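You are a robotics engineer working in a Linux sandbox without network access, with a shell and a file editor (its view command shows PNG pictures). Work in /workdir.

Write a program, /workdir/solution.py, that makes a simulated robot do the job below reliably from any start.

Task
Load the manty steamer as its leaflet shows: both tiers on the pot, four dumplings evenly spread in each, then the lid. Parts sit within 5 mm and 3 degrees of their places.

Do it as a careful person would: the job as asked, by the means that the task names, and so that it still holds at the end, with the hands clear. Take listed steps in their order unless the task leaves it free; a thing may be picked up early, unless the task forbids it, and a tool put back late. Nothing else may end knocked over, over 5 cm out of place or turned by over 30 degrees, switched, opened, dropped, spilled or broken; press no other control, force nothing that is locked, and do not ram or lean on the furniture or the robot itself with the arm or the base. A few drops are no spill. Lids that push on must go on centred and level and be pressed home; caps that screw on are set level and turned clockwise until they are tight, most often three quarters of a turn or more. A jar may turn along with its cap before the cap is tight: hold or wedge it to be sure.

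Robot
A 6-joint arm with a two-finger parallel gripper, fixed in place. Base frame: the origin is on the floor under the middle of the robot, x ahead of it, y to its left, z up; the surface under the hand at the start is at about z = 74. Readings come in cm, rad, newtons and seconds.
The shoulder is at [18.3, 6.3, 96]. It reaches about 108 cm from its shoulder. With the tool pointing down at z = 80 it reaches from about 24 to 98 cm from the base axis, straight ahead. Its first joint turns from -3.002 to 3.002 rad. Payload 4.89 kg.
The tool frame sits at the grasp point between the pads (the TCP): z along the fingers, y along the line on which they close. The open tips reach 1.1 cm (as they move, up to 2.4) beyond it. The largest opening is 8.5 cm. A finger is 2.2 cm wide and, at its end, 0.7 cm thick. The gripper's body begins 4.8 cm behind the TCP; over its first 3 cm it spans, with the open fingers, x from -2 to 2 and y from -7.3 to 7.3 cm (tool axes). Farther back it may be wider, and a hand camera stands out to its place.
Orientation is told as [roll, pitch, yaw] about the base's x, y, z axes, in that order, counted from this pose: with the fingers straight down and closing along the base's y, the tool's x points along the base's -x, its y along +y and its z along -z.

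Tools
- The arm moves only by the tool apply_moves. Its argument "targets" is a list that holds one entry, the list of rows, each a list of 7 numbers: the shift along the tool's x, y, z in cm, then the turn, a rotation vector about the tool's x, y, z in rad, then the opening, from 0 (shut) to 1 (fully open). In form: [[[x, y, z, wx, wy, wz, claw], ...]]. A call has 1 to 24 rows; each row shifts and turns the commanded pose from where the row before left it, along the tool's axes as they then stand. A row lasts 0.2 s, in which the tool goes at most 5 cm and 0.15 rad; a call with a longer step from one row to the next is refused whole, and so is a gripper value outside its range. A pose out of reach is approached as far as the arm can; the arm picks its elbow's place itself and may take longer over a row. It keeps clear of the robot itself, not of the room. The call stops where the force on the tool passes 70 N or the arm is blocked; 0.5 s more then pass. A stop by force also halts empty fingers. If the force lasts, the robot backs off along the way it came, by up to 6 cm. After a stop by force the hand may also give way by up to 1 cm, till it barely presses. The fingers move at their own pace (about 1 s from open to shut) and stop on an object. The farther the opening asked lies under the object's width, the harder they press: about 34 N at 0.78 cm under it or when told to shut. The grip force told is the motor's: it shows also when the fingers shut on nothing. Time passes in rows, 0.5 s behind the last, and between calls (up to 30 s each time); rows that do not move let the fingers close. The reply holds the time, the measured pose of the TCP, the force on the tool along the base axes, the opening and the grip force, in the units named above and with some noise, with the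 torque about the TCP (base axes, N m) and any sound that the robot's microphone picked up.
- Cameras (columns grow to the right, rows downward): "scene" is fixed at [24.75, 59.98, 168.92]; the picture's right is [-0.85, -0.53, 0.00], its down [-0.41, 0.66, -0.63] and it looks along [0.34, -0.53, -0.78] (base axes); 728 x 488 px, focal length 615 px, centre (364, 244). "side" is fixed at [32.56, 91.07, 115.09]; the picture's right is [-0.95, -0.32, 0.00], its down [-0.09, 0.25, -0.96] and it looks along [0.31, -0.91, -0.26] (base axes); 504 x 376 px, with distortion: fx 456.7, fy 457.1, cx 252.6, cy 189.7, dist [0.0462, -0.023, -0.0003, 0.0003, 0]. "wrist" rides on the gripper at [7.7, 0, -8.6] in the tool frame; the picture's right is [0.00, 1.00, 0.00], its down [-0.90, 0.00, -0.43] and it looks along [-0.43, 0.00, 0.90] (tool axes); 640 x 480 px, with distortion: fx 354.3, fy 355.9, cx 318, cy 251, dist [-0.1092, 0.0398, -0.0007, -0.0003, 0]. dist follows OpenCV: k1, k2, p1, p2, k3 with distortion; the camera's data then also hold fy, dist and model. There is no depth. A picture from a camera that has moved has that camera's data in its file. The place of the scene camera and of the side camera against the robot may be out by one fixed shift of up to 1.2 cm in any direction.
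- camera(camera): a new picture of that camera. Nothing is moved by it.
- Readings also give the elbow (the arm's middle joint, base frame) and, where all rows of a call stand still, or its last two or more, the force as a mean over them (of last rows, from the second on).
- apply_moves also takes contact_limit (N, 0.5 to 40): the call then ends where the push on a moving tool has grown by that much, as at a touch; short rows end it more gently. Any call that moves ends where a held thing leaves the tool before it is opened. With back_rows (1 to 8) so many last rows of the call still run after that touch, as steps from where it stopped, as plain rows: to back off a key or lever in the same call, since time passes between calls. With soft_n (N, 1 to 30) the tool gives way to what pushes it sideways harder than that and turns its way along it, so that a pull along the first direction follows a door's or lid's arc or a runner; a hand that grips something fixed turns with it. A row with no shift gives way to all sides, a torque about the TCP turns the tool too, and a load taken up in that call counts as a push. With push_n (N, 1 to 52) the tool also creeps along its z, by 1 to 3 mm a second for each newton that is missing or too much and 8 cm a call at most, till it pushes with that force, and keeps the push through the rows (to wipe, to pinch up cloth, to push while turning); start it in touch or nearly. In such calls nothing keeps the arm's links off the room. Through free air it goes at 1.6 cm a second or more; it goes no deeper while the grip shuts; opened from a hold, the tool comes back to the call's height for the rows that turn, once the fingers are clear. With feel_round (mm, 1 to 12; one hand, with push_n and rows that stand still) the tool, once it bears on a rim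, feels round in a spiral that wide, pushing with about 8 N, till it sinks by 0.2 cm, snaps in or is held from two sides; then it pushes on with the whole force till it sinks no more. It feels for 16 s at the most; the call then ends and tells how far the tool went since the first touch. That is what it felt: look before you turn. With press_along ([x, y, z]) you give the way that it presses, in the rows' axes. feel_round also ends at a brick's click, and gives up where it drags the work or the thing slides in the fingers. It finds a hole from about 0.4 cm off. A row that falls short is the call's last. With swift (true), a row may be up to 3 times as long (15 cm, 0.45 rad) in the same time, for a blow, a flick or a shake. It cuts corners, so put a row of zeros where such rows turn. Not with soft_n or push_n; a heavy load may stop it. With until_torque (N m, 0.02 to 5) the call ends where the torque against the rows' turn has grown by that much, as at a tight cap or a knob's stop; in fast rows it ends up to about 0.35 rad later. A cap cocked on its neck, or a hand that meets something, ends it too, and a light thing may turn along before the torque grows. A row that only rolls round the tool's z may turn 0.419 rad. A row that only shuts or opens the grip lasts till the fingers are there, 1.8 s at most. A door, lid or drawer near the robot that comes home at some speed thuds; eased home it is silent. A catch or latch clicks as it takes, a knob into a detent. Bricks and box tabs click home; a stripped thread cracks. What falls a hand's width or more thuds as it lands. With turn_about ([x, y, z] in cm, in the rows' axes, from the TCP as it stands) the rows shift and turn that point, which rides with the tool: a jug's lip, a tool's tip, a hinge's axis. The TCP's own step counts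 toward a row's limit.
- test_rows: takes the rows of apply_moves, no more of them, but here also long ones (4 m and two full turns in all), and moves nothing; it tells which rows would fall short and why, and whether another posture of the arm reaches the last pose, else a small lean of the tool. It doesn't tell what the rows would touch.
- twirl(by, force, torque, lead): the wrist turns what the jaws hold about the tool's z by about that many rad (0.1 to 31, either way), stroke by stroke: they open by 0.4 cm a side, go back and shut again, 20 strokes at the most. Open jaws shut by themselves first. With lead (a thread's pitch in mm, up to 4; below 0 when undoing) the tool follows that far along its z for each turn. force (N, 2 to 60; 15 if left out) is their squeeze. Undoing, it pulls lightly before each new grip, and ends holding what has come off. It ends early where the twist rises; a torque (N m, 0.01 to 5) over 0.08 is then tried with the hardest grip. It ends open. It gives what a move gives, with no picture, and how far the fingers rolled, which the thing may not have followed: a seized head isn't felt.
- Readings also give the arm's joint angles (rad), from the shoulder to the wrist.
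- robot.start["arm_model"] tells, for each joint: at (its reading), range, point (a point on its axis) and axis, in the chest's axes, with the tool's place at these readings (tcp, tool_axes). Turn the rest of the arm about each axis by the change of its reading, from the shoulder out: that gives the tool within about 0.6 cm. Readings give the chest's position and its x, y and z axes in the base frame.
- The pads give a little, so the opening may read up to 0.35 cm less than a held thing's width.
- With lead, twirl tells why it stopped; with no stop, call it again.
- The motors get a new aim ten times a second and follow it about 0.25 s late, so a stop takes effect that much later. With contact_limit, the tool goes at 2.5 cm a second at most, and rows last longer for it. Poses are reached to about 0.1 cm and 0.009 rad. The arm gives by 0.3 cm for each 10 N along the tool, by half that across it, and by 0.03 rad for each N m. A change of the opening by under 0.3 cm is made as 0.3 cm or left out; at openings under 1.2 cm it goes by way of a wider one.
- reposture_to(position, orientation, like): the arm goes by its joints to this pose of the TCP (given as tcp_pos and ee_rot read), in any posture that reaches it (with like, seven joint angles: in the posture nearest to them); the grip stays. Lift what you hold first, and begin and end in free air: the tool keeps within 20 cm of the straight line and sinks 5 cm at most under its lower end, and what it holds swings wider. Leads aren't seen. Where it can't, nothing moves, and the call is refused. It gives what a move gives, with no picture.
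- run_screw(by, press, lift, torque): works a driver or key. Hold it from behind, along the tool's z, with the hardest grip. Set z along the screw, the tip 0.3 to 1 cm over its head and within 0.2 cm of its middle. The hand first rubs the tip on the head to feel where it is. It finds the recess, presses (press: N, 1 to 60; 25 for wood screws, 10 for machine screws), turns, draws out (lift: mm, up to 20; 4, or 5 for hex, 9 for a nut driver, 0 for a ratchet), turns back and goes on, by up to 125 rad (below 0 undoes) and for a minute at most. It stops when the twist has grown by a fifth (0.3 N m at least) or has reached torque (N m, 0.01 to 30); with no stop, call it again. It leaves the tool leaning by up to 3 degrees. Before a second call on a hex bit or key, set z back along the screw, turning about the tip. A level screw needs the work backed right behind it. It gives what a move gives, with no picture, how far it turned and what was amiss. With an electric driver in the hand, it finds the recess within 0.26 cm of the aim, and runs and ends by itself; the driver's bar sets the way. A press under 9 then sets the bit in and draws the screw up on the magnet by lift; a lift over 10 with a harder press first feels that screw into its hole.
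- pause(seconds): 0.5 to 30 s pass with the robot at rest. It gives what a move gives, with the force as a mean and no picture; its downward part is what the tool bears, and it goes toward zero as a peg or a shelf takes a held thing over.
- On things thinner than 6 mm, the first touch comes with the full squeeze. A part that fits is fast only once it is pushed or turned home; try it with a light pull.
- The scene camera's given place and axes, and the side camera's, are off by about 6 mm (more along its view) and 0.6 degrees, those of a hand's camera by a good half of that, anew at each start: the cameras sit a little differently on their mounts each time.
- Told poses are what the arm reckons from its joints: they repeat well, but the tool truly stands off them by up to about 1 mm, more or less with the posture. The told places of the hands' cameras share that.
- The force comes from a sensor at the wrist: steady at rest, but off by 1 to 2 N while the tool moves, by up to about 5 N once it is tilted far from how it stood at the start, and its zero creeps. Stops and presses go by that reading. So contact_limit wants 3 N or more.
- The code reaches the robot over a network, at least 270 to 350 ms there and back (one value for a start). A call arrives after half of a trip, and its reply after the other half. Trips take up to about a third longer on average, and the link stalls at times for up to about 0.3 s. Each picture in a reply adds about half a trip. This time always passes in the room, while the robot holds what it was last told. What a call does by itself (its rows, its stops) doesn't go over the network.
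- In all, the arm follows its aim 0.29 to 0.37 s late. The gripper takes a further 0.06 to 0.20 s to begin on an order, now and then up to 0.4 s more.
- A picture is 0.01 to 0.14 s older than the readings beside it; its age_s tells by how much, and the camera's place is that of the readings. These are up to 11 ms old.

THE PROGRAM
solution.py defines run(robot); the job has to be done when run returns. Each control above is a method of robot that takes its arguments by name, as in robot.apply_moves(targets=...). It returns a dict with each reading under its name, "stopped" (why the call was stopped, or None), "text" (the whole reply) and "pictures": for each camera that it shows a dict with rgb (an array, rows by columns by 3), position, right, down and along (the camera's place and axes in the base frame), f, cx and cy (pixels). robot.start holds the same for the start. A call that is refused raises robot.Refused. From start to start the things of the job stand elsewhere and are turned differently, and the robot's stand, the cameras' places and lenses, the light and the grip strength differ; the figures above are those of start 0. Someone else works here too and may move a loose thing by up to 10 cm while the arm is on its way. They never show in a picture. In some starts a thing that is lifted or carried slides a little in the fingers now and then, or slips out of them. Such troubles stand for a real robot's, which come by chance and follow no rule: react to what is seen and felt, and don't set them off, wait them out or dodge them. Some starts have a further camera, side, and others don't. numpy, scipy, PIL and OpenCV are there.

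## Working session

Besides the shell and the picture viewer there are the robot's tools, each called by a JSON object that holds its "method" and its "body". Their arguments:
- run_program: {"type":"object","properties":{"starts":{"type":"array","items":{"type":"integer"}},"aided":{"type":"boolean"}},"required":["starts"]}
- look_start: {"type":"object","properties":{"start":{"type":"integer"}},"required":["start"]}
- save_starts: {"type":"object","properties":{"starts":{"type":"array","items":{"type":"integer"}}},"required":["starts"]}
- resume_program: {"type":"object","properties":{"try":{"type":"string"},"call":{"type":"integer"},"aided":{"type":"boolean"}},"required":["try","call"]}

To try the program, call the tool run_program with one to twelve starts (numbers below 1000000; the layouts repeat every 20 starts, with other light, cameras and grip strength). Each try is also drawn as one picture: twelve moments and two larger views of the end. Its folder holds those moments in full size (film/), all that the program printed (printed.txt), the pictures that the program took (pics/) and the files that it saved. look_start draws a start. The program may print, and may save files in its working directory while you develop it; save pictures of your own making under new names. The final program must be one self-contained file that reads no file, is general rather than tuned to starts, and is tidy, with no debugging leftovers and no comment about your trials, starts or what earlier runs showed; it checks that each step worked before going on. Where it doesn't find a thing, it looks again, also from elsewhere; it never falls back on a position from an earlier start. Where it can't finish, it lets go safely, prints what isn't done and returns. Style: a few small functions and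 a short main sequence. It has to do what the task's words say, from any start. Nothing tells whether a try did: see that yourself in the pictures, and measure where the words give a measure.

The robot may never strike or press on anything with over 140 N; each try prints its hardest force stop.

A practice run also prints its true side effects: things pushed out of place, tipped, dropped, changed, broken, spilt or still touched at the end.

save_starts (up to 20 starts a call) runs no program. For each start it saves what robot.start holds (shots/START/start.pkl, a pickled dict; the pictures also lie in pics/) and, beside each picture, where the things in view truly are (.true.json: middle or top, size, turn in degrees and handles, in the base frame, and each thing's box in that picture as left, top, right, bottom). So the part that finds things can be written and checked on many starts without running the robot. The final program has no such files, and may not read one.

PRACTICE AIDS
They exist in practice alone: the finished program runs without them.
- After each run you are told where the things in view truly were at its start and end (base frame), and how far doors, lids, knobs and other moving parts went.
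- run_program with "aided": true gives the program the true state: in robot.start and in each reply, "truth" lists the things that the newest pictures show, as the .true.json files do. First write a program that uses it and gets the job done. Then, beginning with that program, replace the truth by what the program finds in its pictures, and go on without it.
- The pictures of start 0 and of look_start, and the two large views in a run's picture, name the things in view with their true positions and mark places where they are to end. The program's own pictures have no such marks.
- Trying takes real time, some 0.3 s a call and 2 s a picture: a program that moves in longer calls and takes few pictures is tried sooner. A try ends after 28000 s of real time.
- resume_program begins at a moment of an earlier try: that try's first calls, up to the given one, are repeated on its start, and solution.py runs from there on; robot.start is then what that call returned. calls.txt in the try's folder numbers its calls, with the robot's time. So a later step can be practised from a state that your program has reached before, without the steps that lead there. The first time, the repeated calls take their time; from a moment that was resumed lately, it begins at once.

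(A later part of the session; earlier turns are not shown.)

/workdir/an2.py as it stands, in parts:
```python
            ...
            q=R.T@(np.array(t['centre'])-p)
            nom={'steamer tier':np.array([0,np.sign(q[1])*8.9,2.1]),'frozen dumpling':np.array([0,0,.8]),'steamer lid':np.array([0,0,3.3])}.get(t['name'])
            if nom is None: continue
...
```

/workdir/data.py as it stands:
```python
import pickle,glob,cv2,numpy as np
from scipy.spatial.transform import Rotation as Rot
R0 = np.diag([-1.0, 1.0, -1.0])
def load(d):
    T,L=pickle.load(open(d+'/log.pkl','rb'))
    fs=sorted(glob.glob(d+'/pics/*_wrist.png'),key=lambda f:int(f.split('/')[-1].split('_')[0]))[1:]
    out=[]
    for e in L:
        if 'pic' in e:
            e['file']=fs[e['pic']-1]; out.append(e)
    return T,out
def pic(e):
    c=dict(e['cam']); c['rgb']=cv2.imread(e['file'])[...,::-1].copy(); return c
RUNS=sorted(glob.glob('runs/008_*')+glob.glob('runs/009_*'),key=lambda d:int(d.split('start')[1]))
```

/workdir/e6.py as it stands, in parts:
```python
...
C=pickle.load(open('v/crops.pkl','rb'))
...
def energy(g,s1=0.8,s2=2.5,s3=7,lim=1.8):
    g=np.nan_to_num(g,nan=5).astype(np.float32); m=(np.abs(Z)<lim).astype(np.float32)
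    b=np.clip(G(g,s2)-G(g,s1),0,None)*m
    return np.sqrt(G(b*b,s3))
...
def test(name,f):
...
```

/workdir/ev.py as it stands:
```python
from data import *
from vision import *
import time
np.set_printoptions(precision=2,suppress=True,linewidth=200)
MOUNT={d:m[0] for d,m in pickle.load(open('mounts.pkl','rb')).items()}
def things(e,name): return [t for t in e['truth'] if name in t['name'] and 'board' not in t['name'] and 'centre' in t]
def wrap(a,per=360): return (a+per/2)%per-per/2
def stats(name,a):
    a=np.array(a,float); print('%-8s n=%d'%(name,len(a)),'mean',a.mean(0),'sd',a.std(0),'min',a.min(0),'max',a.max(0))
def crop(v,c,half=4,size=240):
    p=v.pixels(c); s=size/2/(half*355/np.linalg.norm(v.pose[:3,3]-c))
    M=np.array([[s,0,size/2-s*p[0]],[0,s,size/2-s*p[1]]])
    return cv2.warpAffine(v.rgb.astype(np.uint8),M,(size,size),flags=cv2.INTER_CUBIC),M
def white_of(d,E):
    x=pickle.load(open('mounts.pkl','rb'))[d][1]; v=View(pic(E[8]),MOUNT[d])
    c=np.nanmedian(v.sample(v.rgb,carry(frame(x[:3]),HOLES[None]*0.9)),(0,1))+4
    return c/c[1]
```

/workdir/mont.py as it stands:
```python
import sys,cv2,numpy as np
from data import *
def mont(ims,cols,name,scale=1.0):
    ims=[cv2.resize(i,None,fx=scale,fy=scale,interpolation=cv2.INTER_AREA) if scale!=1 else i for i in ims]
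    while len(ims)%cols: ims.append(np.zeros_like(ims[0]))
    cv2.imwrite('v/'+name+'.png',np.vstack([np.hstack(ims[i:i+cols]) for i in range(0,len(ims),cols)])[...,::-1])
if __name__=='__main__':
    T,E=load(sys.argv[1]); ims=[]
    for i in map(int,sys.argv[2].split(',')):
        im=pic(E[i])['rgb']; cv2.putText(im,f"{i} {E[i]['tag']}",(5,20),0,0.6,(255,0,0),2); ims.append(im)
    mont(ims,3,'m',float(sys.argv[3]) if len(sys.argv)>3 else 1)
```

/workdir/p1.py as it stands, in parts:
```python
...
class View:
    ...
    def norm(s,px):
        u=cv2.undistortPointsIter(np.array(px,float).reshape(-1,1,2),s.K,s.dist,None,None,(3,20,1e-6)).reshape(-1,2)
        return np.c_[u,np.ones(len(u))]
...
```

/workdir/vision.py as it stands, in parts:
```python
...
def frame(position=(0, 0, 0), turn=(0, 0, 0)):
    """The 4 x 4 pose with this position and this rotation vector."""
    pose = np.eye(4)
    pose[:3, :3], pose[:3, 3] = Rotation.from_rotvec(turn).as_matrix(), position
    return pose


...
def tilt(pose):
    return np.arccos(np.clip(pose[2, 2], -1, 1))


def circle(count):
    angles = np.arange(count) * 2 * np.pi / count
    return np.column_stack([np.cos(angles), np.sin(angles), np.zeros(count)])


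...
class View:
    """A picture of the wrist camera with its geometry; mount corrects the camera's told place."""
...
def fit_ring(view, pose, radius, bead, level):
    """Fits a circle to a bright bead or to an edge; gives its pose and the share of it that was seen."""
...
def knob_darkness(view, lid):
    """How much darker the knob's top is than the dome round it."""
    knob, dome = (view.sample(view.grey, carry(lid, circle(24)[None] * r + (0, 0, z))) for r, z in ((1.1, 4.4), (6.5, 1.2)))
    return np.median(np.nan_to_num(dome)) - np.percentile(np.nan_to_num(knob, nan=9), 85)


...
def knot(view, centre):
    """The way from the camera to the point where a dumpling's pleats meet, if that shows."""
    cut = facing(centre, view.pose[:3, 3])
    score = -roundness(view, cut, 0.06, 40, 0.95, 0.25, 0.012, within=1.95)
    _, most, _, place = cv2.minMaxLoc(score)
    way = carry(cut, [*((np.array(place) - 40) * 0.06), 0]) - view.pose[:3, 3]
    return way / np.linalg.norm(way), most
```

```bash
cd /workdir; cat > e7.py <<'EOF'
from e6 import *
def f2(g,r=0.65,s1=0.8,s2=2.2,lim=1.9,s3=6,cl=0.06):
    g=np.nan_to_num(g,nan=5).astype(np.float32); m=(np.abs(Z)<lim).astype(np.float32)
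    b=np.clip(G(g,s2)-G(g,s1),-cl,cl)*m
    z=np.abs(Z[20:-20,20:-20]); k=np.exp(-0.5*((z-r)/0.1)**2); k/=k.sum(); k2=(z<r-0.17)*1.; k2/=k2.sum()
    return cv2.filter2D(b,-1,k-k2)
def f3(g,lim=1.9,**kw):
    a=f2(g,lim=lim,**kw); return np.sqrt(np.clip(a,0,None)*energy(g,s3=6,lim=lim))
def f4(g,r=0.65,s1=0.8,s2=2.2,lim=1.9):
    g=np.nan_to_num(g,nan=5).astype(np.float32); m=(np.abs(Z)<lim).astype(np.float32)
    b=np.clip(G(g,s2)-G(g,s1),0,0.1)*m
    z=np.abs(Z[20:-20,20:-20]); k=np.exp(-0.5*((z-r)/0.1)**2); k/=k.sum(); k2=(z<r-0.17)*1.; k2/=k2.sum()
    return cv2.filter2D(b,-1,k-k2)
for lim in(1.8,1.95):
  for r in(0.62,0.66):
    test(f'f2 {lim} {r}',lambda g:f2(g,r=r,lim=lim)); test(f'f3 {lim} {r}',lambda g:f3(g,r=r,lim=lim));test(f'f4 {lim} {r}',lambda g:f4(g,r=r,lim=lim))
L=sorted([(f4(g,0.66,lim=1.8).max(),i) for i,(g,k,t,dist,d) in enumerate(C)]); ims=[]
for m,i in L[:20]:
    g=np.nan_to_num(C[i][0],nan=5); im=cv2.resize(np.clip(np.exp(g)-10,0,255).astype(np.uint8),None,fx=2,fy=2); im=np.dstack([im]*3); p=cv2.minMaxLoc(f4(g,0.66,lim=1.8))[3]
    cv2.circle(im,(p[0]*2,p[1]*2),2,(255,0,0),-1); cv2.putText(im,'%.2f %d %d'%(m*100,C[i][2],C[i][3]),(3,12),0,0.45,(255,0,0)); ims.append(im)
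mont(ims,10,'m')
EOF
python e7.py
```

```text
f2 1.8 0.62 err [0.04 0.08 0.1  0.12] score [1.29 2.07 3.48] over [0.87 1.25 0.72]
f3 1.8 0.62 err [0.06 0.09 0.12 0.14] score [1.27 2.14 3.27] over [0.5  0.93 0.24]
f4 1.8 0.62 err [0.04 0.07 0.08 0.12] score [0.58 1.36 2.4 ] over [0.17 0.47 0.12]
f2 1.8 0.66 err [0.04 0.07 0.09 1.14] score [1.18 1.91 3.42] over [0.8  1.11 0.63]
f3 1.8 0.66 err [0.04 0.08 0.09 0.12] score [1.22 1.99 3.19] over [0.47 0.85 0.23]
f4 1.8 0.66 err [0.04 0.07 0.1  0.15] score [0.63 1.32 2.24] over [0.17 0.43 0.11]
f2 1.95 0.62 err [0.04 0.08 0.1  0.12] score [1.33 2.35 3.49] over [1.11 1.37 1.  ]
f3 1.95 0.62 err [0.06 0.09 0.12 0.14] score [1.27 2.27 3.3 ] over [0.67 1.05 0.51]
f4 1.95 0.62 err [0.04 0.07 0.09 1.77] score [0.69 1.4  2.41] over [0.28 0.54 0.14]
f2 1.95 0.66 err [0.04 0.07 0.09 1.14] score [1.32 2.21 3.43] over [0.97 1.26 0.9 ]
f3 1.95 0.66 err [0.04 0.08 0.09 0.12] score [1.22 2.15 3.21] over [0.62 0.96 0.49]
f4 1.95 0.66 err [0.04 0.08 0.14 1.78] score [0.66 1.34 2.26] over [0.26 0.53 0.14]
```

View /workdir/v/m.png

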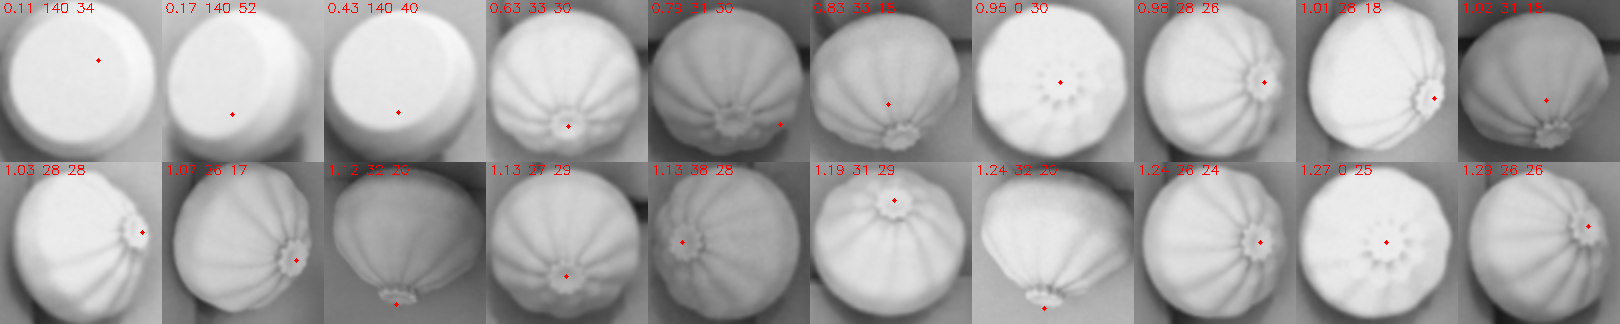

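```bash
cd /workdir; cat > e8.py <<'EOF'
from ev import *
res={}; rng=np.random.default_rng(1)
for d in RUNS:
    T,E=load(d); lev=0; pot=things(E[7],'pot')[0]['centre']
    for i,e in enumerate(E):
        if e['tag'] in('lgrip','lover','end','lpre'):
            v=View(pic(e),MOUNT[d]); t=things(e,'steamer lid')
            if not t: continue
            t=t[0]; c=np.array(t['centre'])-[0,0,1.68]
            if t['tilt']>2: print('lid tilt',d,e['tag'],t)
            for k in range(3):
                p,s=fit_ring(v,frame(c+rng.uniform(-.35,.35,3),[*rng.uniform(-.04,.04,2),0]),9.17,False,False)
                res.setdefault(e['tag'],[]).append([*(p[:3,3]-c),np.degrees(tilt(p)),s,knob_darkness(v,p)])
        if e['tag']=='tover':
            v=View(pic(e),MOUNT[d]); c=np.array([*pot[:2],82.35+4.6*lev]); lev+=1
            p,s=fit_ring(v,frame(c),9.0,True,True); res.setdefault('arc',[]).append([*(p[:2,3]-c[:2]),s])
            for k in range(4):
                a=rng.uniform(0,7); p,s=fit_ring(v,frame(c+[7*np.cos(a),7*np.sin(a),0]),9.0,True,True); res.setdefault('noarc',[]).append([s])
for k in res: stats(k,res[k])
for d in RUNS:
    print(d,open(d+'/printed.txt').read()[:330].replace('\n',' | '))
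EOF
python e8.py | cut -c1-400
```

```text
arc      n=26 mean [0.03 0.08 0.26] sd [0.13 0.11 0.06] min [-0.16 -0.12  0.15] max [0.28 0.39 0.37]
noarc    n=104 mean [0.1] sd [0.04] min [0.03] max [0.23]
lpre     n=39 mean [-0.01  0.05 -0.    0.23  0.74  0.86] sd [0.05 0.06 0.03 0.06 0.04 0.06] min [-0.11 -0.04 -0.09  0.12  0.67  0.77] max [0.06 0.19 0.05 0.37 0.8  0.95]
lgrip    n=39 mean [-0.03  0.07 -0.04  0.24  0.73  1.08] sd [0.07 0.07 0.05 0.28 0.09 0.2 ] min [-0.17 -0.03 -0.26  0.07  0.39  0.17] max [0.08 0.18 0.03 1.81 0.82 1.22]
lover    n=39 mean [-0.02  0.08 -0.01  0.25  0.73  1.21] sd [0.12 0.08 0.05 0.1  0.09 0.29] min [-0.35 -0.05 -0.08  0.09  0.52  0.47] max [0.13 0.32 0.12 0.54 0.82 1.39]
end      n=39 mean [0.   0.05 0.09 0.84 0.85 0.92] sd [0.14 0.09 0.05 0.51 0.09 0.19] min [-0.38 -0.08 -0.03  0.01  0.73  0.41] max [0.16 0.32 0.21 1.68 0.99 1.09]
runs/008_start1 dumpling moved {'name': 'frozen dumpling', 'centre': [32.1, -52.6, 76.9], 'size': [4.6, 4.6, 3.4], 'yaw': 13.0, 'tilt': 0, 'foot_top_z': [75.2, 78.6]} {'name': 'frozen dumpling', 'centre': [34.6, -58.0, 76.9], 'size': [4.6, 4.6, 3.4], 'yaw': 13.0, 'tilt': 0, 'foot_top_z': [75.2, 78.6]} | 
runs/009_start2 dumpling moved {'name': 'frozen dumpling', 'centre': [46.8, -37.4, 76.9], 'size': [4.6, 4.6, 3.4], 'yaw': -82.0, 'tilt': 0, 'foot_top_z': [75.2, 78.6]} {'name': 'frozen dumpling', 'centre': [46.8, -44.8, 76.9], 'size': [4.6, 4.6, 3.4], 'yaw': -35.0, 'tilt': 0, 'foot_top_z': [75.2, 78.6]} | dumpling lost | 
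runs/009_start3 
runs/009_start4 dumpling moved {'name': 'frozen dumpling', 'centre': [45.0, -64.0, 76.9], 'size': [4.6, 4.6, 3.4], 'yaw': -75.0, 'tilt': 0, 'foot_top_z': [75.2, 78.6]} {'name': 'frozen dumpling', 'centre': [45.4, -58.3, 76.9], 'size': [4.6, 4.6, 3.4], 'yaw': -75.0, 'tilt': 0, 'foot_top_z': [75.2, 78.6]} | 
runs/009_start5 
runs/009_start7 
runs/009_start8 
runs/009_start9 
runs/009_start10 STOP dlift 331.8 stopped in row 5: the held thing left the tool; the commanded pose is now the measured one | dumpling lost | 
runs/009_start11 
runs/009_start12 STOP dcarry 312.5 stopped in row 5: the held thing left the tool; the commanded pose is now the measured one | dumpling lost | STOP llift 369.5 stopped in row 7: the held thing left the tool; the commanded pose is now the measured one | 
runs/009_start13 
runs/009_start14 STOP dlift 173.2 stopped in row 4: the held thing left the tool; the commanded pose is now the measured one | dumpling lost | 
```

Create /workdir/core.py:
```python
"""Loads the manty steamer: a tier, four dumplings, a tier, four dumplings, the lid.

All is measured with the wrist camera, whose mount is first calibrated on a tier's holes.
Lengths are in cm, angles in rad, and poses are 4 x 4 matrices in the base frame. A tier's pose
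is that of its floor, the stack's that of its top rim (both with x along the handles), the lid's
that of its edge, and a dumpling's that of its middle, with z towards the knot.
"""
import cv2
import numpy as np
from scipy.ndimage import correlate1d
from scipy.optimize import least_squares, linear_sum_assignment
from scipy.spatial import cKDTree
from scipy.spatial.transform import Rotation

TABLE, BOARD, POT_HEIGHT, TIER_HEIGHT = 74.0, 1.2, 8.35, 5.2
RIM_RADIUS, LID_RADIUS = 9.0, 9.17
HOLES = np.array([(radius * np.cos(angle), radius * np.sin(angle), 0)
                  for radius, count in ((1.2, 4), (2.8, 10), (4.4, 16), (6.0, 22), (7.4, 26))
                  for angle in np.arange(count) * 2 * np.pi / count])
HOLE_TREE = cKDTree(HOLES)
PLACES = np.array([(3.3, 3.3, 0), (3.3, -3.3, 0), (-3.3, 3.3, 0), (-3.3, -3.3, 0)])
DOUGH = np.array([1.056, 1.0, 0.852])  # a dumpling's colour against that of steel
# How far a dumpling reaches from its middle, by the cosine (-1 to 1) of the angle to its axis.
BULGE = (1.7, 2.44, 2.49, 2.5, 2.44, 2.32, 2.2, 2.05, 1.84, 1.74, 1.7)
BELLY, KNOT = -0.55, 1.65
SURVEYS = ([(48, 12), (48, -18), (48, -48)], [(35, -65), (62, -45), (68, -15), (62, 20), (35, 30)])
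DOWN = np.diag([-1.0, 1.0, -1.0])
ALL, SHIFT, LEVEL = [0, 1, 2, 3, 4, 5], [0, 1, 2], [0, 1]


class Setback(Exception):
    """An attempt has failed in a way that another may mend."""


# ---------------------------------------------------------------- poses

def frame(position=(0, 0, 0), turn=(0, 0, 0)):
    pose = np.eye(4)
    pose[:3, :3], pose[:3, 3] = Rotation.from_rotvec(turn).as_matrix(), position
    return pose


def hand_pose(position, yaw, pitch=0, roll=0):
    pose = frame(position)
    pose[:3, :3] = Rotation.from_euler("xyz", [roll, pitch, yaw]).as_matrix() @ DOWN
    return pose


def hand_angles(pose):
    """Yaw, pitch and roll, the yaw counted within the wrist's range at that place."""
    roll, pitch, yaw = Rotation.from_matrix(pose[:3, :3] @ DOWN).as_euler("xyz")
    middle = bearing(pose) - 0.3
    return np.array([middle + wrap(yaw - middle), pitch, roll])


def aimed(position, axis):
    """The pose at this position whose z runs along the axis."""
    return frame(position, Rotation.align_vectors([axis], [(0, 0, 1)])[0].as_rotvec())


def raised(pose, by):
    return frame((0, 0, by)) @ pose


def levelled(pose, height):
    return frame((*pose[:2, 3], height), (0, 0, heading(pose)))


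def carry(pose, points):
    return np.asarray(points) @ pose[:3, :3].T + pose[:3, 3]


def wrap(angle, period=2 * np.pi):
    return (angle + period / 2) % period - period / 2


def heading(pose):
    return np.arctan2(pose[1, 0], pose[0, 0])


def bearing(pose):
    return np.arctan2(pose[1, 3], pose[0, 3])


def tilt(pose):
    return np.arccos(np.clip(pose[2, 2], -1, 1))


def apart(one, other):
    return np.linalg.norm(one[:2, 3] - other[:2, 3])


def circle(count):
    angles = np.arange(count) * 2 * np.pi / count
    return np.column_stack([np.cos(angles), np.sin(angles), np.zeros(count)])


def grid(count, cell):
    ticks = np.arange(-count, count + 1) * cell
    return np.stack(np.broadcast_arrays(ticks, ticks[:, None], 0), -1)


def adjust(pose, misfit, free, scale=0.05):
    """Fits the free ones of a pose's three shifts and three turns, paying little heed to outliers."""
    def moved(values):
        step = np.zeros(6)
        step[free] = values
        return pose @ frame(step[:3], step[3:] / 10)
    fit = least_squares(lambda values: np.append(misfit(moved(values)), 0.01 * values),
                        np.zeros(len(free)), loss="cauchy", f_scale=scale, max_nfev=40)
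    return moved(fit.x)


# ---------------------------------------------------------------- pictures

class View:
    """A picture of the wrist camera with its geometry; the mount corrects the camera's told place."""

    def __init__(self, picture, mount):
        self.rgb = np.asarray(picture["rgb"], np.float32)
        self.grey = np.log(self.rgb.mean(2) + 10)
        self.hue = np.log((self.rgb[..., 0] + 15) / (self.rgb[..., 2] + 15))
        axes = np.column_stack([picture["right"], picture["down"], picture["along"]])
        self.told = frame(picture["position"], Rotation.from_matrix(axes).as_rotvec())
        self.pose = self.told @ mount
        self.eye = self.pose[:3, 3]
        self.focal = np.array([picture["f"], picture.get("fy", picture["f"])])
        self.middle = np.array([picture["cx"], picture["cy"]])
        self.lens = picture.get("dist", np.zeros(5))

    def distort(self, flat):
        k1, k2, p1, p2, k3 = self.lens
        x, y = flat[..., 0], flat[..., 1]
        r2 = np.minimum(x * x + y * y, 2.5)
        gain = 1 + r2 * (k1 + r2 * (k2 + r2 * k3))
        return np.stack([x * gain + 2 * p1 * x * y + p2 * (r2 + 2 * x * x),
                         y * gain + 2 * p2 * x * y + p1 * (r2 + 2 * y * y)], -1)

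    def pixels(self, points):
        local = carry(np.linalg.inv(self.pose), points)
        return self.distort(local[..., :2] / np.maximum(local[..., 2:], 1e-3)) * self.focal + self.middle

    def rays(self, pixels):
        """The pixels' directions in the camera's own axes."""
        seen = flat = (np.reshape(pixels, (-1, 2)) - self.middle) / self.focal
        for _ in range(12):
            flat = flat + seen - self.distort(flat)
        return np.column_stack([flat, np.ones(len(flat))])

    def ground(self, height, pixel=(320, 200)):
        """The level pose at this height that a pixel shows."""
        plane = frame((0, 0, height))
        return plane @ frame(on_plane(self.pose, self.rays(pixel), plane)[0])

    def sample(self, image, pose, points):
        """An image's values at a grid of points given in a pose's axes; NaN outside the picture."""
        places = self.pixels(carry(pose, points)).astype(np.float32)
        return cv2.remap(image, places, None, cv2.INTER_LINEAR, borderValue=(np.nan,) * 3)


def on_plane(camera, rays, plane):
    """Where a camera's rays meet the xy plane of a pose, in that pose's axes."""
    local = np.linalg.inv(plane) @ camera
    ways = rays @ local[:3, :3].T
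    return local[:3, 3] - ways * local[2, 3] / np.minimum(ways[:, 2:], -1e-3)


def blur(image, sigma):
    return cv2.GaussianBlur(image, (0, 0), sigma)


def peaks(score, least, window):
    """Columns and rows of the local maxima, refined between pixels, the highest first."""
    top = (score == cv2.dilate(score, np.ones((window, window)))) & (score > least)
    rows, cols = np.array(np.nonzero(top[1:-1, 1:-1])) + 1
    high = score[rows, cols]

    def vertex(before, after):
        return (after - before) / (2 * (high - before) + 2 * (high - after) + 1e-12)
    found = np.column_stack([cols + vertex(score[rows, cols - 1], score[rows, cols + 1]),
                             rows + vertex(score[rows - 1, cols], score[rows + 1, cols])])
    return found[np.argsort(-high)]


# ---------------------------------------------------------------- tiers, by their holes

def spots(view, plane):
    """Rays to the small round spots that may be holes in about this plane."""
    sigma = 0.18 * view.focal[0] / max(carry(np.linalg.inv(plane), view.eye)[2], 5)
    smooth = blur(view.grey, sigma)
    xx, yy, xy = (cv2.Sobel(smooth, cv2.CV_32F, *order) / 4 for order in ((2, 0), (0, 2), (1, 1)))
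    return view.rays(peaks(sigma ** 4 * (xx * yy - xy * xy), 0.003, 2 * int(2 * sigma) + 1)[:400])


def vote_holes(points, reach, cell=0.2):
    """The shift and turn at which the pattern of holes meets most of the points."""
    count, best = int(2 * reach / cell), (-1, None)
    points = points[np.abs(points).max(1) < reach + 8, :2]
    for turn in np.arange(-np.pi / 2, np.pi / 2, 0.04):
        shifts = (points[:, None] - carry(frame(turn=(0, 0, turn)), HOLES)[:, :2]).reshape(-1, 2)
        cols, rows = ((shifts[np.abs(shifts).max(1) < reach - cell] + reach) / cell).astype(int).T
        votes = np.bincount(rows * count + cols, minlength=count ** 2).reshape(count, count)
        _, most, _, place = cv2.minMaxLoc(blur(votes.astype(np.float32), 0.8))
        if most > best[0]:
            best = most, frame((*((np.array(place) + 0.5) * cell - reach), 0), (0, 0, turn))
    return best[1]


def match_holes(camera, rays, pose, within):
    """The rays that hit holes of a tier in this pose, and those holes."""
    gaps, which = HOLE_TREE.query(on_plane(camera, rays, pose))
    return rays[gaps < within], HOLES[which[gaps < within]]


def fit_tier(view, guess, reach=2.5, rays=None):
    """The pose of a tier within reach of the guess, or None."""
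    rays = spots(view, guess) if rays is None else rays
    pose = guess @ vote_holes(on_plane(view.pose, rays, guess), reach)
    for within in (0.45, 0.45, 0.3, 0.2):
        hits, holes = match_holes(view.pose, rays, pose, within)
        pose = adjust(pose, lambda trial: (on_plane(view.pose, hits, trial) - holes).ravel(), ALL)
    sure, loose = (len(match_holes(view.pose, rays, pose, within)[0]) for within in (0.12, 0.6))
    return pose if sure >= max(20, 0.7 * loose) else None


def see_tiers(view, height):
    """The tiers that stand with their floors at about this height."""
    plane, found = view.ground(height), []
    rays = spots(view, plane)
    while len(found) < 2 and (pose := fit_tier(view, plane, 0.8 * (view.eye[2] - height), rays)) is not None:
        found.append(pose)
        rays = rays[np.linalg.norm(on_plane(view.pose, rays, pose), axis=1) > RIM_RADIUS]
    return found


# ---------------------------------------------------------------- pot and lid, by their circles

def ring_places(view, height, radius):
    """Level poses at which the picture may show a circle of this radius, the likeliest first."""
    plane, cell = view.ground(height), max((view.eye[2] - height) / 300, 0.08)
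    down, across = np.gradient(blur(view.sample(view.grey, plane, grid(320, cell)), 1))
    slope = np.nan_to_num(across + 1j * down)
    grain = slope ** 2 / (np.abs(slope) ** 2 + 0.02 ** 2)
    spokes = grid(int((radius + 0.5) / cell), cell) @ (1, 1j, 0)
    band = np.exp(-0.5 * ((np.abs(spokes) - radius) / 0.17) ** 2)
    ring = band * np.exp(2j * np.angle(spokes)) / band.sum()
    score = sum(cv2.filter2D(part(grain), -1, part(ring), borderType=cv2.BORDER_CONSTANT)
                for part in (np.real, np.imag))
    return [plane @ frame((*((place - 320) * cell), 0)) for place in peaks(score, 0.15, 15)[:4]]


def bead(cuts):
    return cuts[:, 12:-12] - (cuts[:, :-24] + cuts[:, 24:]) / 2


def edge(cuts):
    return np.abs(cuts[:, 16:-8] - cuts[:, 8:-16])


def fit_ring(view, pose, radius, feature, free):
    """Fits a circle to a bright bead or to an edge; gives its pose and the share of it that is seen."""
    def misfit(trial):
        return np.linalg.norm(on_plane(view.pose, rays, trial), axis=1) - radius
    spokes = circle(120)
    for width in (0.8, 0.4, 0.3):
        radii = radius + np.arange(-width - 0.24, width + 0.25, 0.02)
        cuts = view.sample(view.grey, pose, spokes[:, None] * radii[:, None])
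        marks = np.nan_to_num(feature(cv2.GaussianBlur(cuts, (13, 1), 2.5)))
        points = carry(pose, spokes * radii[12 + marks.argmax(1), None])
        rays = view.rays(view.pixels(points[marks.max(1) > 0.04]))
        pose = adjust(pose, misfit, free)
    return pose, np.sum(np.abs(misfit(pose)) < 0.08) / len(spokes)


def along_handles(view, rim):
    """The rim's pose, turned so that x runs through the two black handles."""
    points = circle(720)[:, None] * np.array([[10.6], [10.9], [11.2]]) - (0, 0, 1.05)
    band = view.sample(view.grey, rim, points).mean(1)
    dark = np.clip(np.nan_to_num(np.nanmedian(band) - band), 0, 0.6)
    handle = np.interp(np.abs(np.arange(-50, 51)), (20, 30), (1, -1))
    best = correlate1d(dark[:360] + dark[360:], handle, mode="wrap").argmax()
    return rim @ frame(turn=(0, 0, best * np.pi / 360))


def see_pots(view, height):
    fits = [fit_ring(view, guess, RIM_RADIUS, bead, LEVEL) for guess in ring_places(view, height, RIM_RADIUS)]
    return [along_handles(view, rim) for rim, share in fits if share > 0.55][:1]


def fit_lid(view, guess, free=ALL):
    """The pose of the lid close to the guess, or None."""
    pose, share = fit_ring(view, guess, LID_RADIUS, edge, free)
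    knob = np.nan_to_num(view.sample(view.grey, pose, circle(24)[None] * 0.9 + (0, 0, 4.4)), nan=9)
    dome = np.nan_to_num(view.sample(view.grey, pose, circle(24)[None] * 6.5 + (0, 0, 1.2)))
    return pose if share > 0.45 and np.median(dome) - np.median(knob) > 0.35 else None


def see_lids(view, height):
    fits = (fit_lid(view, guess, LEVEL) for guess in ring_places(view, height, LID_RADIUS))
    return [pose for pose in fits if pose is not None][:1]


# ---------------------------------------------------------------- dumplings, by colour and outline

def bulge(cosine):
    return np.interp(cosine, np.linspace(-1, 1, len(BULGE)), BULGE)


def dough_blobs(view, white, height):
    """Poses of the dough-coloured blobs that have a dumpling's size; a channel may be overexposed."""
    rgb, dough = blur(view.rgb, 1) + 4, white * DOUGH
    wanted = np.minimum(dough * (rgb / dough).max(2, keepdims=True), 259)
    mask = (np.log(wanted / rgb).max(2) < 0.1) & (rgb.min(2) < 254) & (rgb.max(2) > 40)
    mask = cv2.morphologyEx(mask.astype(np.uint8), cv2.MORPH_CLOSE, np.ones((3, 3)))
    depth = blur(cv2.distanceTransform(np.pad(mask, 1), cv2.DIST_L2, 5)[1:-1, 1:-1], 2)
    for pixel in peaks(depth, 5, 15):
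        pose = view.ground(height, pixel)
        size = depth[int(pixel[1]), int(pixel[0])] * np.linalg.norm(pose[:3, 3] - view.eye) / view.focal[0]
        if 1.1 < size < 3.2:
            yield pose


def outline(view, pose):
    """The colour edge round a dumpling: for each ray that grazes it, directions square to that ray."""
    spokes, radii = circle(48), np.arange(1.2, 3.2, 0.03)
    cut = aimed(pose[:3, 3], view.eye - pose[:3, 3])
    hue = cv2.GaussianBlur(view.sample(view.hue, cut, spokes[:, None] * radii[:, None]), (15, 1), 2.5)
    steps = np.nan_to_num(np.abs(hue[:, 8:] - hue[:, :-8]))
    rays = carry(cut, spokes * radii[4 + steps.argmax(1), None]) - view.eye
    ways = np.cross(rays[steps.max(1) > 0.04, None], spokes @ cut[:3, :3].T)
    return view.eye, ways / np.linalg.norm(ways, axis=2, keepdims=True)


def fit_dumpling(views, pose, free):
    """Fits a dumpling to its outlines; gives its pose and how well each outline agrees, from 0 to 1."""
    def gaps(trial):
        return [(ways @ (eye - trial[:3, 3]) - bulge(ways @ trial[:3, 2])).max(1) for eye, ways in outlines]
    for scale in (0.2, 0.05):
        outlines = [outline(view, pose) for view in views]
        pose = adjust(pose, lambda trial: np.concatenate(gaps(trial)), free, scale)
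    return pose, [np.sum(1 / (1 + (gap / 0.12) ** 2)) / 48 for gap in gaps(pose)]


def towards_knot(view, pose):
    """The dumpling's pose, turned about its belly to where its pleats meet; None if no knot shows."""
    belly, points = carry(pose, (0, 0, BELLY)), grid(40, 0.06)
    cut, radii = aimed(belly, view.eye - belly), np.linalg.norm(points, axis=2)
    plan = np.nan_to_num(view.sample(view.grey, cut, points), nan=5)
    folds = np.clip(blur(plan, 2.2) - blur(plan, 0.8), 0, 0.1) * (radii < 1.85)
    collar, top = np.exp(-0.5 * ((radii - 0.63) / 0.1) ** 2), radii < 0.45
    _, most, _, (col, row) = cv2.minMaxLoc(cv2.filter2D(folds, -1, collar / collar.sum() - top / top.sum()))
    aside = points[row, col, :2] * (1 - 1.9 / np.linalg.norm(view.eye - belly)) / (KNOT - BELLY)
    if most < 0.009 or aside @ aside > 0.6:
        return None
    axis = cut[:3, :3] @ (*aside, np.sqrt(1 - aside @ aside))
    return aimed(belly - BELLY * axis, axis)


def see_dumplings(view, white, height):
    """The dumplings at about this height; one that shows no knot is given as upside down."""
    found = []
    for blob in dough_blobs(view, white, height):
        if any(apart(blob, other) < 3 for other in found):
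            continue
        pose, (match,) = fit_dumpling([view], blob, SHIFT)
        if (turned := towards_knot(view, pose)) is None:
            pose = pose @ frame(turn=(np.pi, 0, 0))
        else:
            pose, (match,) = fit_dumpling([view], turned, SHIFT)
        if match > 0.5 and abs(pose[2, 3] - height) < 4.5:
            found.append(pose)
    return found


# ---------------------------------------------------------------- the arm

class Arm:
    """Moves the hand, and notices when what it holds is gone."""

    def __init__(self, robot):
        self.robot, self.mount, self.opening, self.held = robot, np.eye(4), 8.5, None
        self.read(robot.start)
        self.camera = np.linalg.inv(self.pose) @ View(robot.start["pictures"]["wrist"], self.mount).told

    def read(self, reply):
        self.pose, self.gap = hand_pose(reply["tcp_pos"], *reply["ee_rot"][::-1]), reply["finger_gap"]

    def look(self):
        view = View(self.robot.camera(camera="wrist")["pictures"]["wrist"], self.mount)
        self.pose = view.told @ np.linalg.inv(self.camera)
        return view

    def rows(self, goals, step, turn=0.14):
        """Rows along straight legs through the goals; the hand turns about what it holds."""
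        pivot, path = frame() if self.held is None else frame(self.held[:3, 3]), [self.pose]
        for goal in goals:
            start, end = (np.r_[(pose @ pivot)[:3, 3], hand_angles(pose)] for pose in (path[-1], goal))
            count = int(max(np.linalg.norm((end - start)[:3]) / step, np.abs(end - start)[3:].sum() / turn)) + 1
            path += [hand_pose(state[:3], *state[3:]) @ np.linalg.inv(pivot)
                     for state in np.linspace(start, end, count + 1)[1:]]
        steps = (np.linalg.inv(one) @ other for one, other in zip(path, path[1:]))
        return [[*map(float, step[:3, 3]), *map(float, Rotation.from_matrix(step[:3, :3]).as_rotvec()),
                 self.opening / 8.5] for step in steps]

    def send(self, rows, **options):
        """Runs the rows and tells whether they ended early."""
        for first in range(0, len(rows), 24):
            reply = self.robot.apply_moves(targets=[rows[first:first + 24]], **options)
            self.read(reply)
            if self.held is not None and (self.gap < 0.15 or "left the tool" in (reply["stopped"] or "")):
                self.held = None
                raise Setback("it has slipped out of the fingers")
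            if reply["stopped"] or "out of reach" in reply["text"]:
                return True
        return False

    def move(self, *goals):
        """Goes through the goals and tells whether the hand has arrived."""
        step = 4.5 if self.held is None else 3.0
        self.send(self.rows(goals, step) + [[0, 0, 0, 0, 0, 0, self.opening / 8.5]])
        return np.linalg.norm(self.pose[:3, 3] - goals[-1][:3, 3]) < 0.6

    def feel(self, goal, step):
        """Creeps to the goal and tells whether something was touched on the way."""
        return self.send(self.rows([goal], step), contact_limit=4.5)

    def reaches(self, goal):
        rows = self.rows([raised(goal, 6), goal], 20, 0.6)
        return "every row is in reach" in self.robot.test_rows(targets=[rows])["text"]

    def grip(self, opening):
        self.opening = opening
        self.send([[0, 0, 0, 0, 0, 0, opening / 8.5]])

    def take(self, hand, part, kind):
        """Goes down to this pose of the hand and shuts the fingers on the part."""
        if self.feel(hand, 2) or np.linalg.norm(self.pose[:3, 3] - hand[:3, 3]) > 0.5:
            raise Setback(f"the fingers were stopped on the way to the {kind.name}")
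        self.grip(0)
        if not kind.gaps[0] < self.gap < kind.gaps[1]:
            self.grip(kind.opening)
            raise Setback(f"the fingers have missed the {kind.name}")
        self.held = np.linalg.inv(self.pose) @ part

    def set_down(self, hand, kind, play=0.5):
        """Lowers what is held, and lets go only if it is felt to rest at the height of this pose."""
        touched = self.feel(raised(hand, play + 0.3), 2) or self.feel(raised(hand, -play - 0.3), 0.2)
        rests = touched and self.pose[2, 3] < hand[2, 3] + play
        if rests:
            self.held = None
            self.grip(kind.opening)
        self.move(raised(self.pose, 5))
        return rests

    def withdraw(self):
        """Puts down whatever is still held, right where it is, and goes up."""
        if self.held is not None:
            self.held, width = None, self.gap
            self.feel(raised(self.pose, TABLE + 2.5 - self.pose[2, 3]), 2)
            self.grip(min(width + 2, 8.5))
        self.move(raised(self.pose, max(TABLE + 30 - self.pose[2, 3], 0)))


def hand_points(opening):
    """Points on the fingers, the gripper's body, the camera and the wrist, in the tool's axes."""
    side, depths = opening / 2, np.array([2.15, 1, 0, -1, -2, -3, -4, -4.8, -6.5, -8])
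    thick = np.interp(-depths, (1, 3, 4.8, 7.8, 8), (1.1, 1.5, 2, 2, 4))
    wide = side + np.interp(-depths, (-2, 1, 3, 4.8), (0.75, 1.3, 2.6, 3.05))
    points = [(x * u, y * v, z) for x, y, z in zip(thick, wide, depths)
              for u in (-1, 0, 1) for v in ((-1, 1) if z > -4.5 else (-1, -0.5, 0, 0.5, 1))]
    camera = [(x, y, -6.5) for x in (6, 10) for y in (-3, 0, 3)]
    return np.vstack([points, camera, circle(16) * 15 - (0, 0, 20)])


def clearance(points, rings):
    """For each set of points, its distance from upright rings (x, y, inner radius, outer radius, top)."""
    room = np.full(len(points), np.inf)
    for x, y, inner, outer, top in rings:
        radius = np.hypot(points[..., 0] - x, points[..., 1] - y)
        room = np.minimum(room, np.maximum(np.maximum(inner - radius, radius - outer), points[..., 2] - top).min(1))
    return room


# ---------------------------------------------------------------- the kinds of parts

class Tier:
    """Pinched by its wall, well away from the handles."""
    name, stand, seat, opening, gaps, hang = "tier", 0.25, -0.6, 2.5, (0.15, 1.0), 5.0
    turns = (0, np.pi)
    grasps = [frame(turn=(0, 0, angle + half)) @ hand_pose((8.9, 0, 4.65), side)
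              for angle in np.radians(np.arange(36, 145, 18)) for half in (0, np.pi) for side in (-np.pi / 2, np.pi / 2)]
    fit, see = staticmethod(fit_tier), staticmethod(see_tiers)


class Lid:
    """Taken by its knob."""
    name, stand, seat, opening, gaps, hang = "lid", 1.22, 0.37, 6.0, (2.6, 3.6), 6.2
    turns = np.arange(12) * np.pi / 6
    grasps = [hand_pose((0, 0, 5.0), yaw) for yaw in turns]
    fit, see = staticmethod(fit_lid), staticmethod(see_lids)


class Dumpling:
    """Taken round its belly, with the fingers closing level and the hand leaning as needed."""
    name, opening, gaps, hang = "dumpling", 6.0, (3.3, 5.1), 2.8
    leans = [hand_pose((0, 0, 0), yaw, pitch)
             for yaw in np.radians(np.arange(0, 360, 10)) for pitch in np.radians(np.arange(-55, 56, 5))]


class Stack:
    """The pot with the tiers that sit on it."""
    name = "pot"


# ---------------------------------------------------------------- the bench

class Bench:
    """What is known of the things on the table, the looking that keeps it true, and the ways between them."""

    def __init__(self, arm):
        self.arm, self.table, self.white, self.tiers_on, self.surveys = arm, TABLE, np.ones(3), 0, 0
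        self.known = {Stack: [], Tier: [], Lid: [], Dumpling: []}
        self.inside, self.homes, self.spare, self.failed = [], {}, [], []

    def top(self):
        return self.table + POT_HEIGHT + self.tiers_on * (TIER_HEIGHT + Tier.seat)

    def in_stack(self, pose):
        return any(apart(pose, rim) < RIM_RADIUS for rim in self.known[Stack]) and pose[2, 3] > self.table + 5

    def see(self, kind, view):
        if kind is Stack and self.tiers_on:
            tiers = see_tiers(view, self.top() - TIER_HEIGHT)
            return [levelled(tier, self.top()) for tier in tiers if abs(tier[2, 3] + TIER_HEIGHT - self.top()) < 1]
        if kind is Stack:
            return see_pots(view, self.top())
        if kind is Dumpling:
            return [pose for pose in see_dumplings(view, self.white, self.table + 2.5) if not self.in_stack(pose)]
        return [pose for pose in kind.see(view, self.table + kind.stand) if not self.in_stack(pose)]

    def travel(self, goal, hang=2.4):
        """Goes up, across above everything, and down to the goal."""
        height = max(self.arm.pose[2, 3], goal[2, 3], self.top() + hang + 2)
        start, end = (raised(pose, height - pose[2, 3]) for pose in (self.arm.pose, goal))
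        return self.arm.move(start, end, goal)

    def look_at(self, pose, height=27, slant=0.22, yaw=None):
        """A picture from about this height over a pose, with the view slanting along the hand's yaw."""
        yaw = bearing(pose) if yaw is None else yaw
        level = max(pose[2, 3] + height - 8.6, self.top() + 4.4)
        ahead = 7.7 - slant * (level + 8.6 - pose[2, 3])
        self.travel(hand_pose((*pose[:2, 3] + ahead * np.array([np.cos(yaw), np.sin(yaw)]), level), yaw))
        return self.arm.look()

    def survey(self):
        """Looks over the whole table, from other places than the last time."""
        self.arm.opening, views = 8.5, []
        for x, y in SURVEYS[self.surveys % 2]:
            self.travel(hand_pose((x, y, self.table + 44), 0))
            views.append(self.arm.look())
        self.surveys += 1
        for kind in self.known:
            seen = [(apart(pose, view.pose), pose) for view in views for pose in self.see(kind, view)]
            fresh = []
            for _, pose in sorted(seen, key=lambda entry: entry[0]):
                if all(apart(pose, other) > 3.5 for other in fresh):
                    fresh.append(pose)
            self.known[kind] = fresh or (self.known[kind] if kind is Stack else [])

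    def likeliest(self, kind):
        """The known part of this kind to go for next: upright before tilted, then near before far."""
        centre = self.known[Stack][0] if self.known[Stack] else frame()
        return min(self.known[kind], key=lambda pose: (tilt(pose) > 0.2, apart(pose, centre)), default=None)

    def locate(self, kind):
        """A part of this kind, measured from right above it, and the picture of it."""
        lost = False
        for _ in range(6):
            if lost or not self.known[kind]:
                self.survey()
            if (guess := self.likeliest(kind)) is None:
                continue
            view = self.look_at(guess, 22, 0.1) if kind is Dumpling else self.look_at(guess)
            seen = [pose for pose in self.see(kind, view) if apart(pose, guess) < 12]
            others = [pose for pose in self.known[kind]
                      if apart(pose, guess) > 11 and all(apart(pose, new) > 3.5 for new in seen)]
            lost = kind is Stack and not seen
            self.known[kind] = [guess] if lost else seen + others
            if seen and apart(self.likeliest(kind), guess) < 3:
                return self.likeliest(kind), view
        raise Setback(f"no {kind.name} is to be seen")

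    def forget(self, kind, part):
        self.known[kind] = [pose for pose in self.known[kind] if apart(pose, part) > 2]
        self.inside = [pose for pose in self.inside if apart(pose, part) > 2]

    def obstacles(self, place):
        """Upright rings that stand for the known things, leaving out the one at this place."""
        rings = []
        for rim in self.known[Stack] + [raised(tier, TIER_HEIGHT) for tier in self.known[Tier] if apart(tier, place) > 0]:
            x, y, z = rim[:3, 3]
            rings.append((x, y, 8.8, 12, z + 0.2) if apart(rim, place) < 8 else (x, y, 0, 9.2, z + 0.2))
            rings += [(*carry(rim, (u, v, 0))[:2], 0, 1.7, z - 0.9) for u in (-10.5, 10.5) for v in (-1, 1)]
        for lid in self.known[Lid]:
            steps = ((9.2, 1.3), (6, 2.6), (1.7, 4.5)) if apart(lid, place) > 0 else ()
            rings += [(*lid[:2, 3], 0, radius, lid[2, 3] + rise) for radius, rise in steps]
        return rings + [(*pose[:2, 3], 0, 2.4, pose[2, 3] + 1.8)
                        for pose in self.known[Dumpling] + self.inside if apart(pose, place) > 2]

    def choose(self, kind, place, hands, costs=0, ground=()):
        """The best of these poses of the hand that keeps clear of things and is in reach, or None."""
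        hands = np.array(hands)
        points = hand_points(kind.opening) @ hands[:, :3, :3].transpose(0, 2, 1) + hands[:, None, :3, 3]
        room = clearance(points, self.obstacles(place))
        twist = np.abs([wrap(hand_angles(hand)[0] - bearing(hand) + 0.3) for hand in hands])
        stretch = np.maximum(np.abs(np.hypot(hands[:, 0, 3], hands[:, 1, 3]) - 62) - 20, 0)
        costs = costs + 0.15 * np.maximum(1.5 - room, 0) + 0.02 * twist + 0.01 * stretch
        for failed in self.failed:
            costs = costs + 0.3 * (np.linalg.norm((hands - failed) * (1, 1, 1, 0.2), axis=(1, 2)) < 0.8)
        fits = (room > 0.1) & (twist < 2.75) & (clearance(points, [(0, 0, 0, 999, self.table), *ground]) > -0.1)
        ranked = [hands[index] for index in np.argsort(costs) if fits[index]]
        return next((hand for hand in ranked[:30] if self.arm.reaches(hand)), None)

    def pick(self, kind, part, hand, refit):
        """Takes the part, after a last look from just above it."""
        if hand is None:
            raise Setback(f"there is no room to take the {kind.name}")
        self.arm.opening = kind.opening
        self.failed.append(hand)
        if not self.travel(hand @ frame((0, 0, -6.5))):
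            raise Setback(f"the hand does not get to the {kind.name}")
        now = refit(self.arm.look(), part)
        if now is None or apart(now, part) > 1:
            self.failed.pop()
            raise Setback(f"the {kind.name} is no longer where it was")
        self.arm.take(now @ np.linalg.inv(part) @ hand, now, kind)
        self.failed.pop()
        self.forget(kind, part)


# ---------------------------------------------------------------- the steps
# Each looks, tells whether its work is done, and otherwise makes one move towards that.

def calibrate(bench):
    """Finds the camera's true mount, the table's height and the light's colour from views of a tier."""
    tier, view = bench.locate(Tier)
    views = [view]
    for yaw, pitch, roll in ((-0.2, 0.4, 0), (-1.6, 0.1, 0), (1.0, 0.3, 0.25), (-0.2, 0.2, -0.35)):
        turned = hand_pose((0, 0, 0), bearing(tier) + yaw, pitch, roll)
        bench.travel(frame(tier[:3, 3] - carry(turned @ bench.arm.camera, (0, -4.5, 30))) @ turned)
        views.append(bench.arm.look())
    fits = [fit_tier(view, tier, 4) for view in views]
    if any(fit is None for fit in fits):
        raise Setback("the tier does not show in every view")
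    fits = [fit @ frame(turn=(0, 0, 0)) for fit in fits]
    matches = [match_holes(view.pose, spots(view, fit), fit, 0.15) for view, fit in zip(views, fits)]

    def misfit(values):
        mount, pose = frame(values[:3], values[3:6]), frame(values[6:9], (0, 0, values[9]))
        return np.concatenate([(on_plane(view.told @ mount, rays, pose) - holes)[:, :2].ravel()
                               for view, (rays, holes) in zip(views, matches)])
    fit = least_squares(misfit, [0] * 6 + [*tier[:3, 3], heading(tier)], loss="soft_l1", f_scale=0.03)
    if np.sqrt(np.mean(fit.fun ** 2)) > 0.04:
        raise Setback("the views of the tier do not agree")
    bench.arm.mount, bench.table = frame(fit.x[:3], fit.x[3:6]), fit.x[8] - Tier.stand
    floors = [view.sample(view.rgb, pose, grid(20, 0.25)) + 4 for view, pose in zip(views, fits)]
    bench.white = np.nanmedian([floor / floor[..., 1:2] for floor in floors], axis=(0, 1, 2))
    bench.surveys = 0
    bench.survey()
    return True


def put_cover(bench, kind, goal, on_stack):
    """Brings the held tier or lid to the goal; tells whether it was let go there."""
    arm = bench.arm
    hands = [goal @ frame(turn=(0, 0, turn)) @ np.linalg.inv(arm.held) for turn in kind.turns]
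    if (hand := bench.choose(kind, goal, hands)) is None:
        return False
    goal = hand @ arm.held
    aside = 0.7 * (goal[:3, 3] - hand[:3, 3]) * (1, 1, 0) * on_stack
    if not bench.travel(frame(aside + (0, 0, 3.5)) @ hand, kind.hang):
        return False
    view = arm.look()
    if (seen := kind.fit(view, arm.pose @ arm.held)) is not None:
        arm.held = np.linalg.inv(arm.pose) @ seen
    if on_stack and kind is Tier:
        rim, share = fit_ring(view, bench.known[Stack][0], RIM_RADIUS, bead, LEVEL)
        print("rim", share, rim[:2, 3] - bench.known[Stack][0][:2, 3])
        if share < 0.25 or apart(rim, goal) > 0.5:
            return False
    hand = goal @ np.linalg.inv(arm.held)
    return arm.move(raised(hand, 3)) and arm.set_down(hand, kind)


def move_cover(bench, kind, part, on_stack):
    """Moves a tier or the lid onto the stack, or else to where it stood on the table."""
    hand = bench.choose(kind, part, [part @ grasp for grasp in kind.grasps])
    bench.pick(kind, part, hand, kind.fit)
    seat, home = raised(bench.known[Stack][0], kind.seat), bench.homes[kind]
    if on_stack and any(put_cover(bench, kind, seat, True) for _ in range(2)):
        return
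    if not any(put_cover(bench, kind, home, False) for _ in range(2)):
        raise Setback(f"the {kind.name} does not come to rest")
    bench.known[kind].append(home)


def cover(bench, kind):
    """Seats a tier or the lid on the stack."""
    if kind in bench.homes:
        seat = raised(bench.known[Stack][0], kind.seat)
        view = bench.look_at(seat, 31)
        parts = [kind.fit(view, pose) for pose in kind.see(view, seat[2, 3])]
        for part in (pose for pose in parts if pose is not None and pose[2, 3] > seat[2, 3] - 3):
            seated = tilt(part) < 0.04 and abs(part[2, 3] - seat[2, 3]) < 0.35
            askew = kind is Tier and apart(part, seat) < 2 and abs(wrap(heading(part) - heading(seat), np.pi)) > 0.022
            print("cover", np.degrees(tilt(part)), part[:3, 3] - seat[:3, 3], np.degrees(wrap(heading(part) - heading(seat), np.pi)))
            if seated and not askew:
                del bench.homes[kind]
                bench.tiers_on, bench.inside = bench.tiers_on + 1, []
                bench.known[Stack] = [levelled(part, bench.top())]
                return True
            move_cover(bench, kind, part, seated)
            return False
    if not bench.tiers_on:
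        bench.locate(Stack)
    elif not fill(bench):
        return False
    part, _ = bench.locate(kind)
    bench.homes[kind] = levelled(part, bench.table + kind.stand)
    move_cover(bench, kind, part, True)
    return False


def size_up(bench, dumpling, view):
    """The pose of a dumpling that shows no knot from above, from its outlines seen all round."""
    views = [view] + [bench.look_at(dumpling, 20, 0.55, bearing(dumpling) + yaw) for yaw in (1.8, -0.3, -2.4)]
    belly = carry(dumpling, (0, 0, -BELLY))
    axes = np.vstack([circle(8) * 0.7 - (0, 0, 0.7), circle(4) * 0.7 + (0, 0, 0.7), [(0, 0, 1)]])
    fits = [fit_dumpling(views, aimed(belly - BELLY * axis, axis), ALL) for axis in axes]
    pose, matches = max(fits, key=lambda fit: sum(fit[1]))
    print("size_up", np.degrees(tilt(pose)), pose[:3, 2], pose[:3, 3], matches)
    if np.median(matches) < 0.55:
        bench.forget(Dumpling, dumpling)
        raise Setback("what looked like a dumpling is none")
    return pose


def pick_dumpling(bench, dumpling, view):
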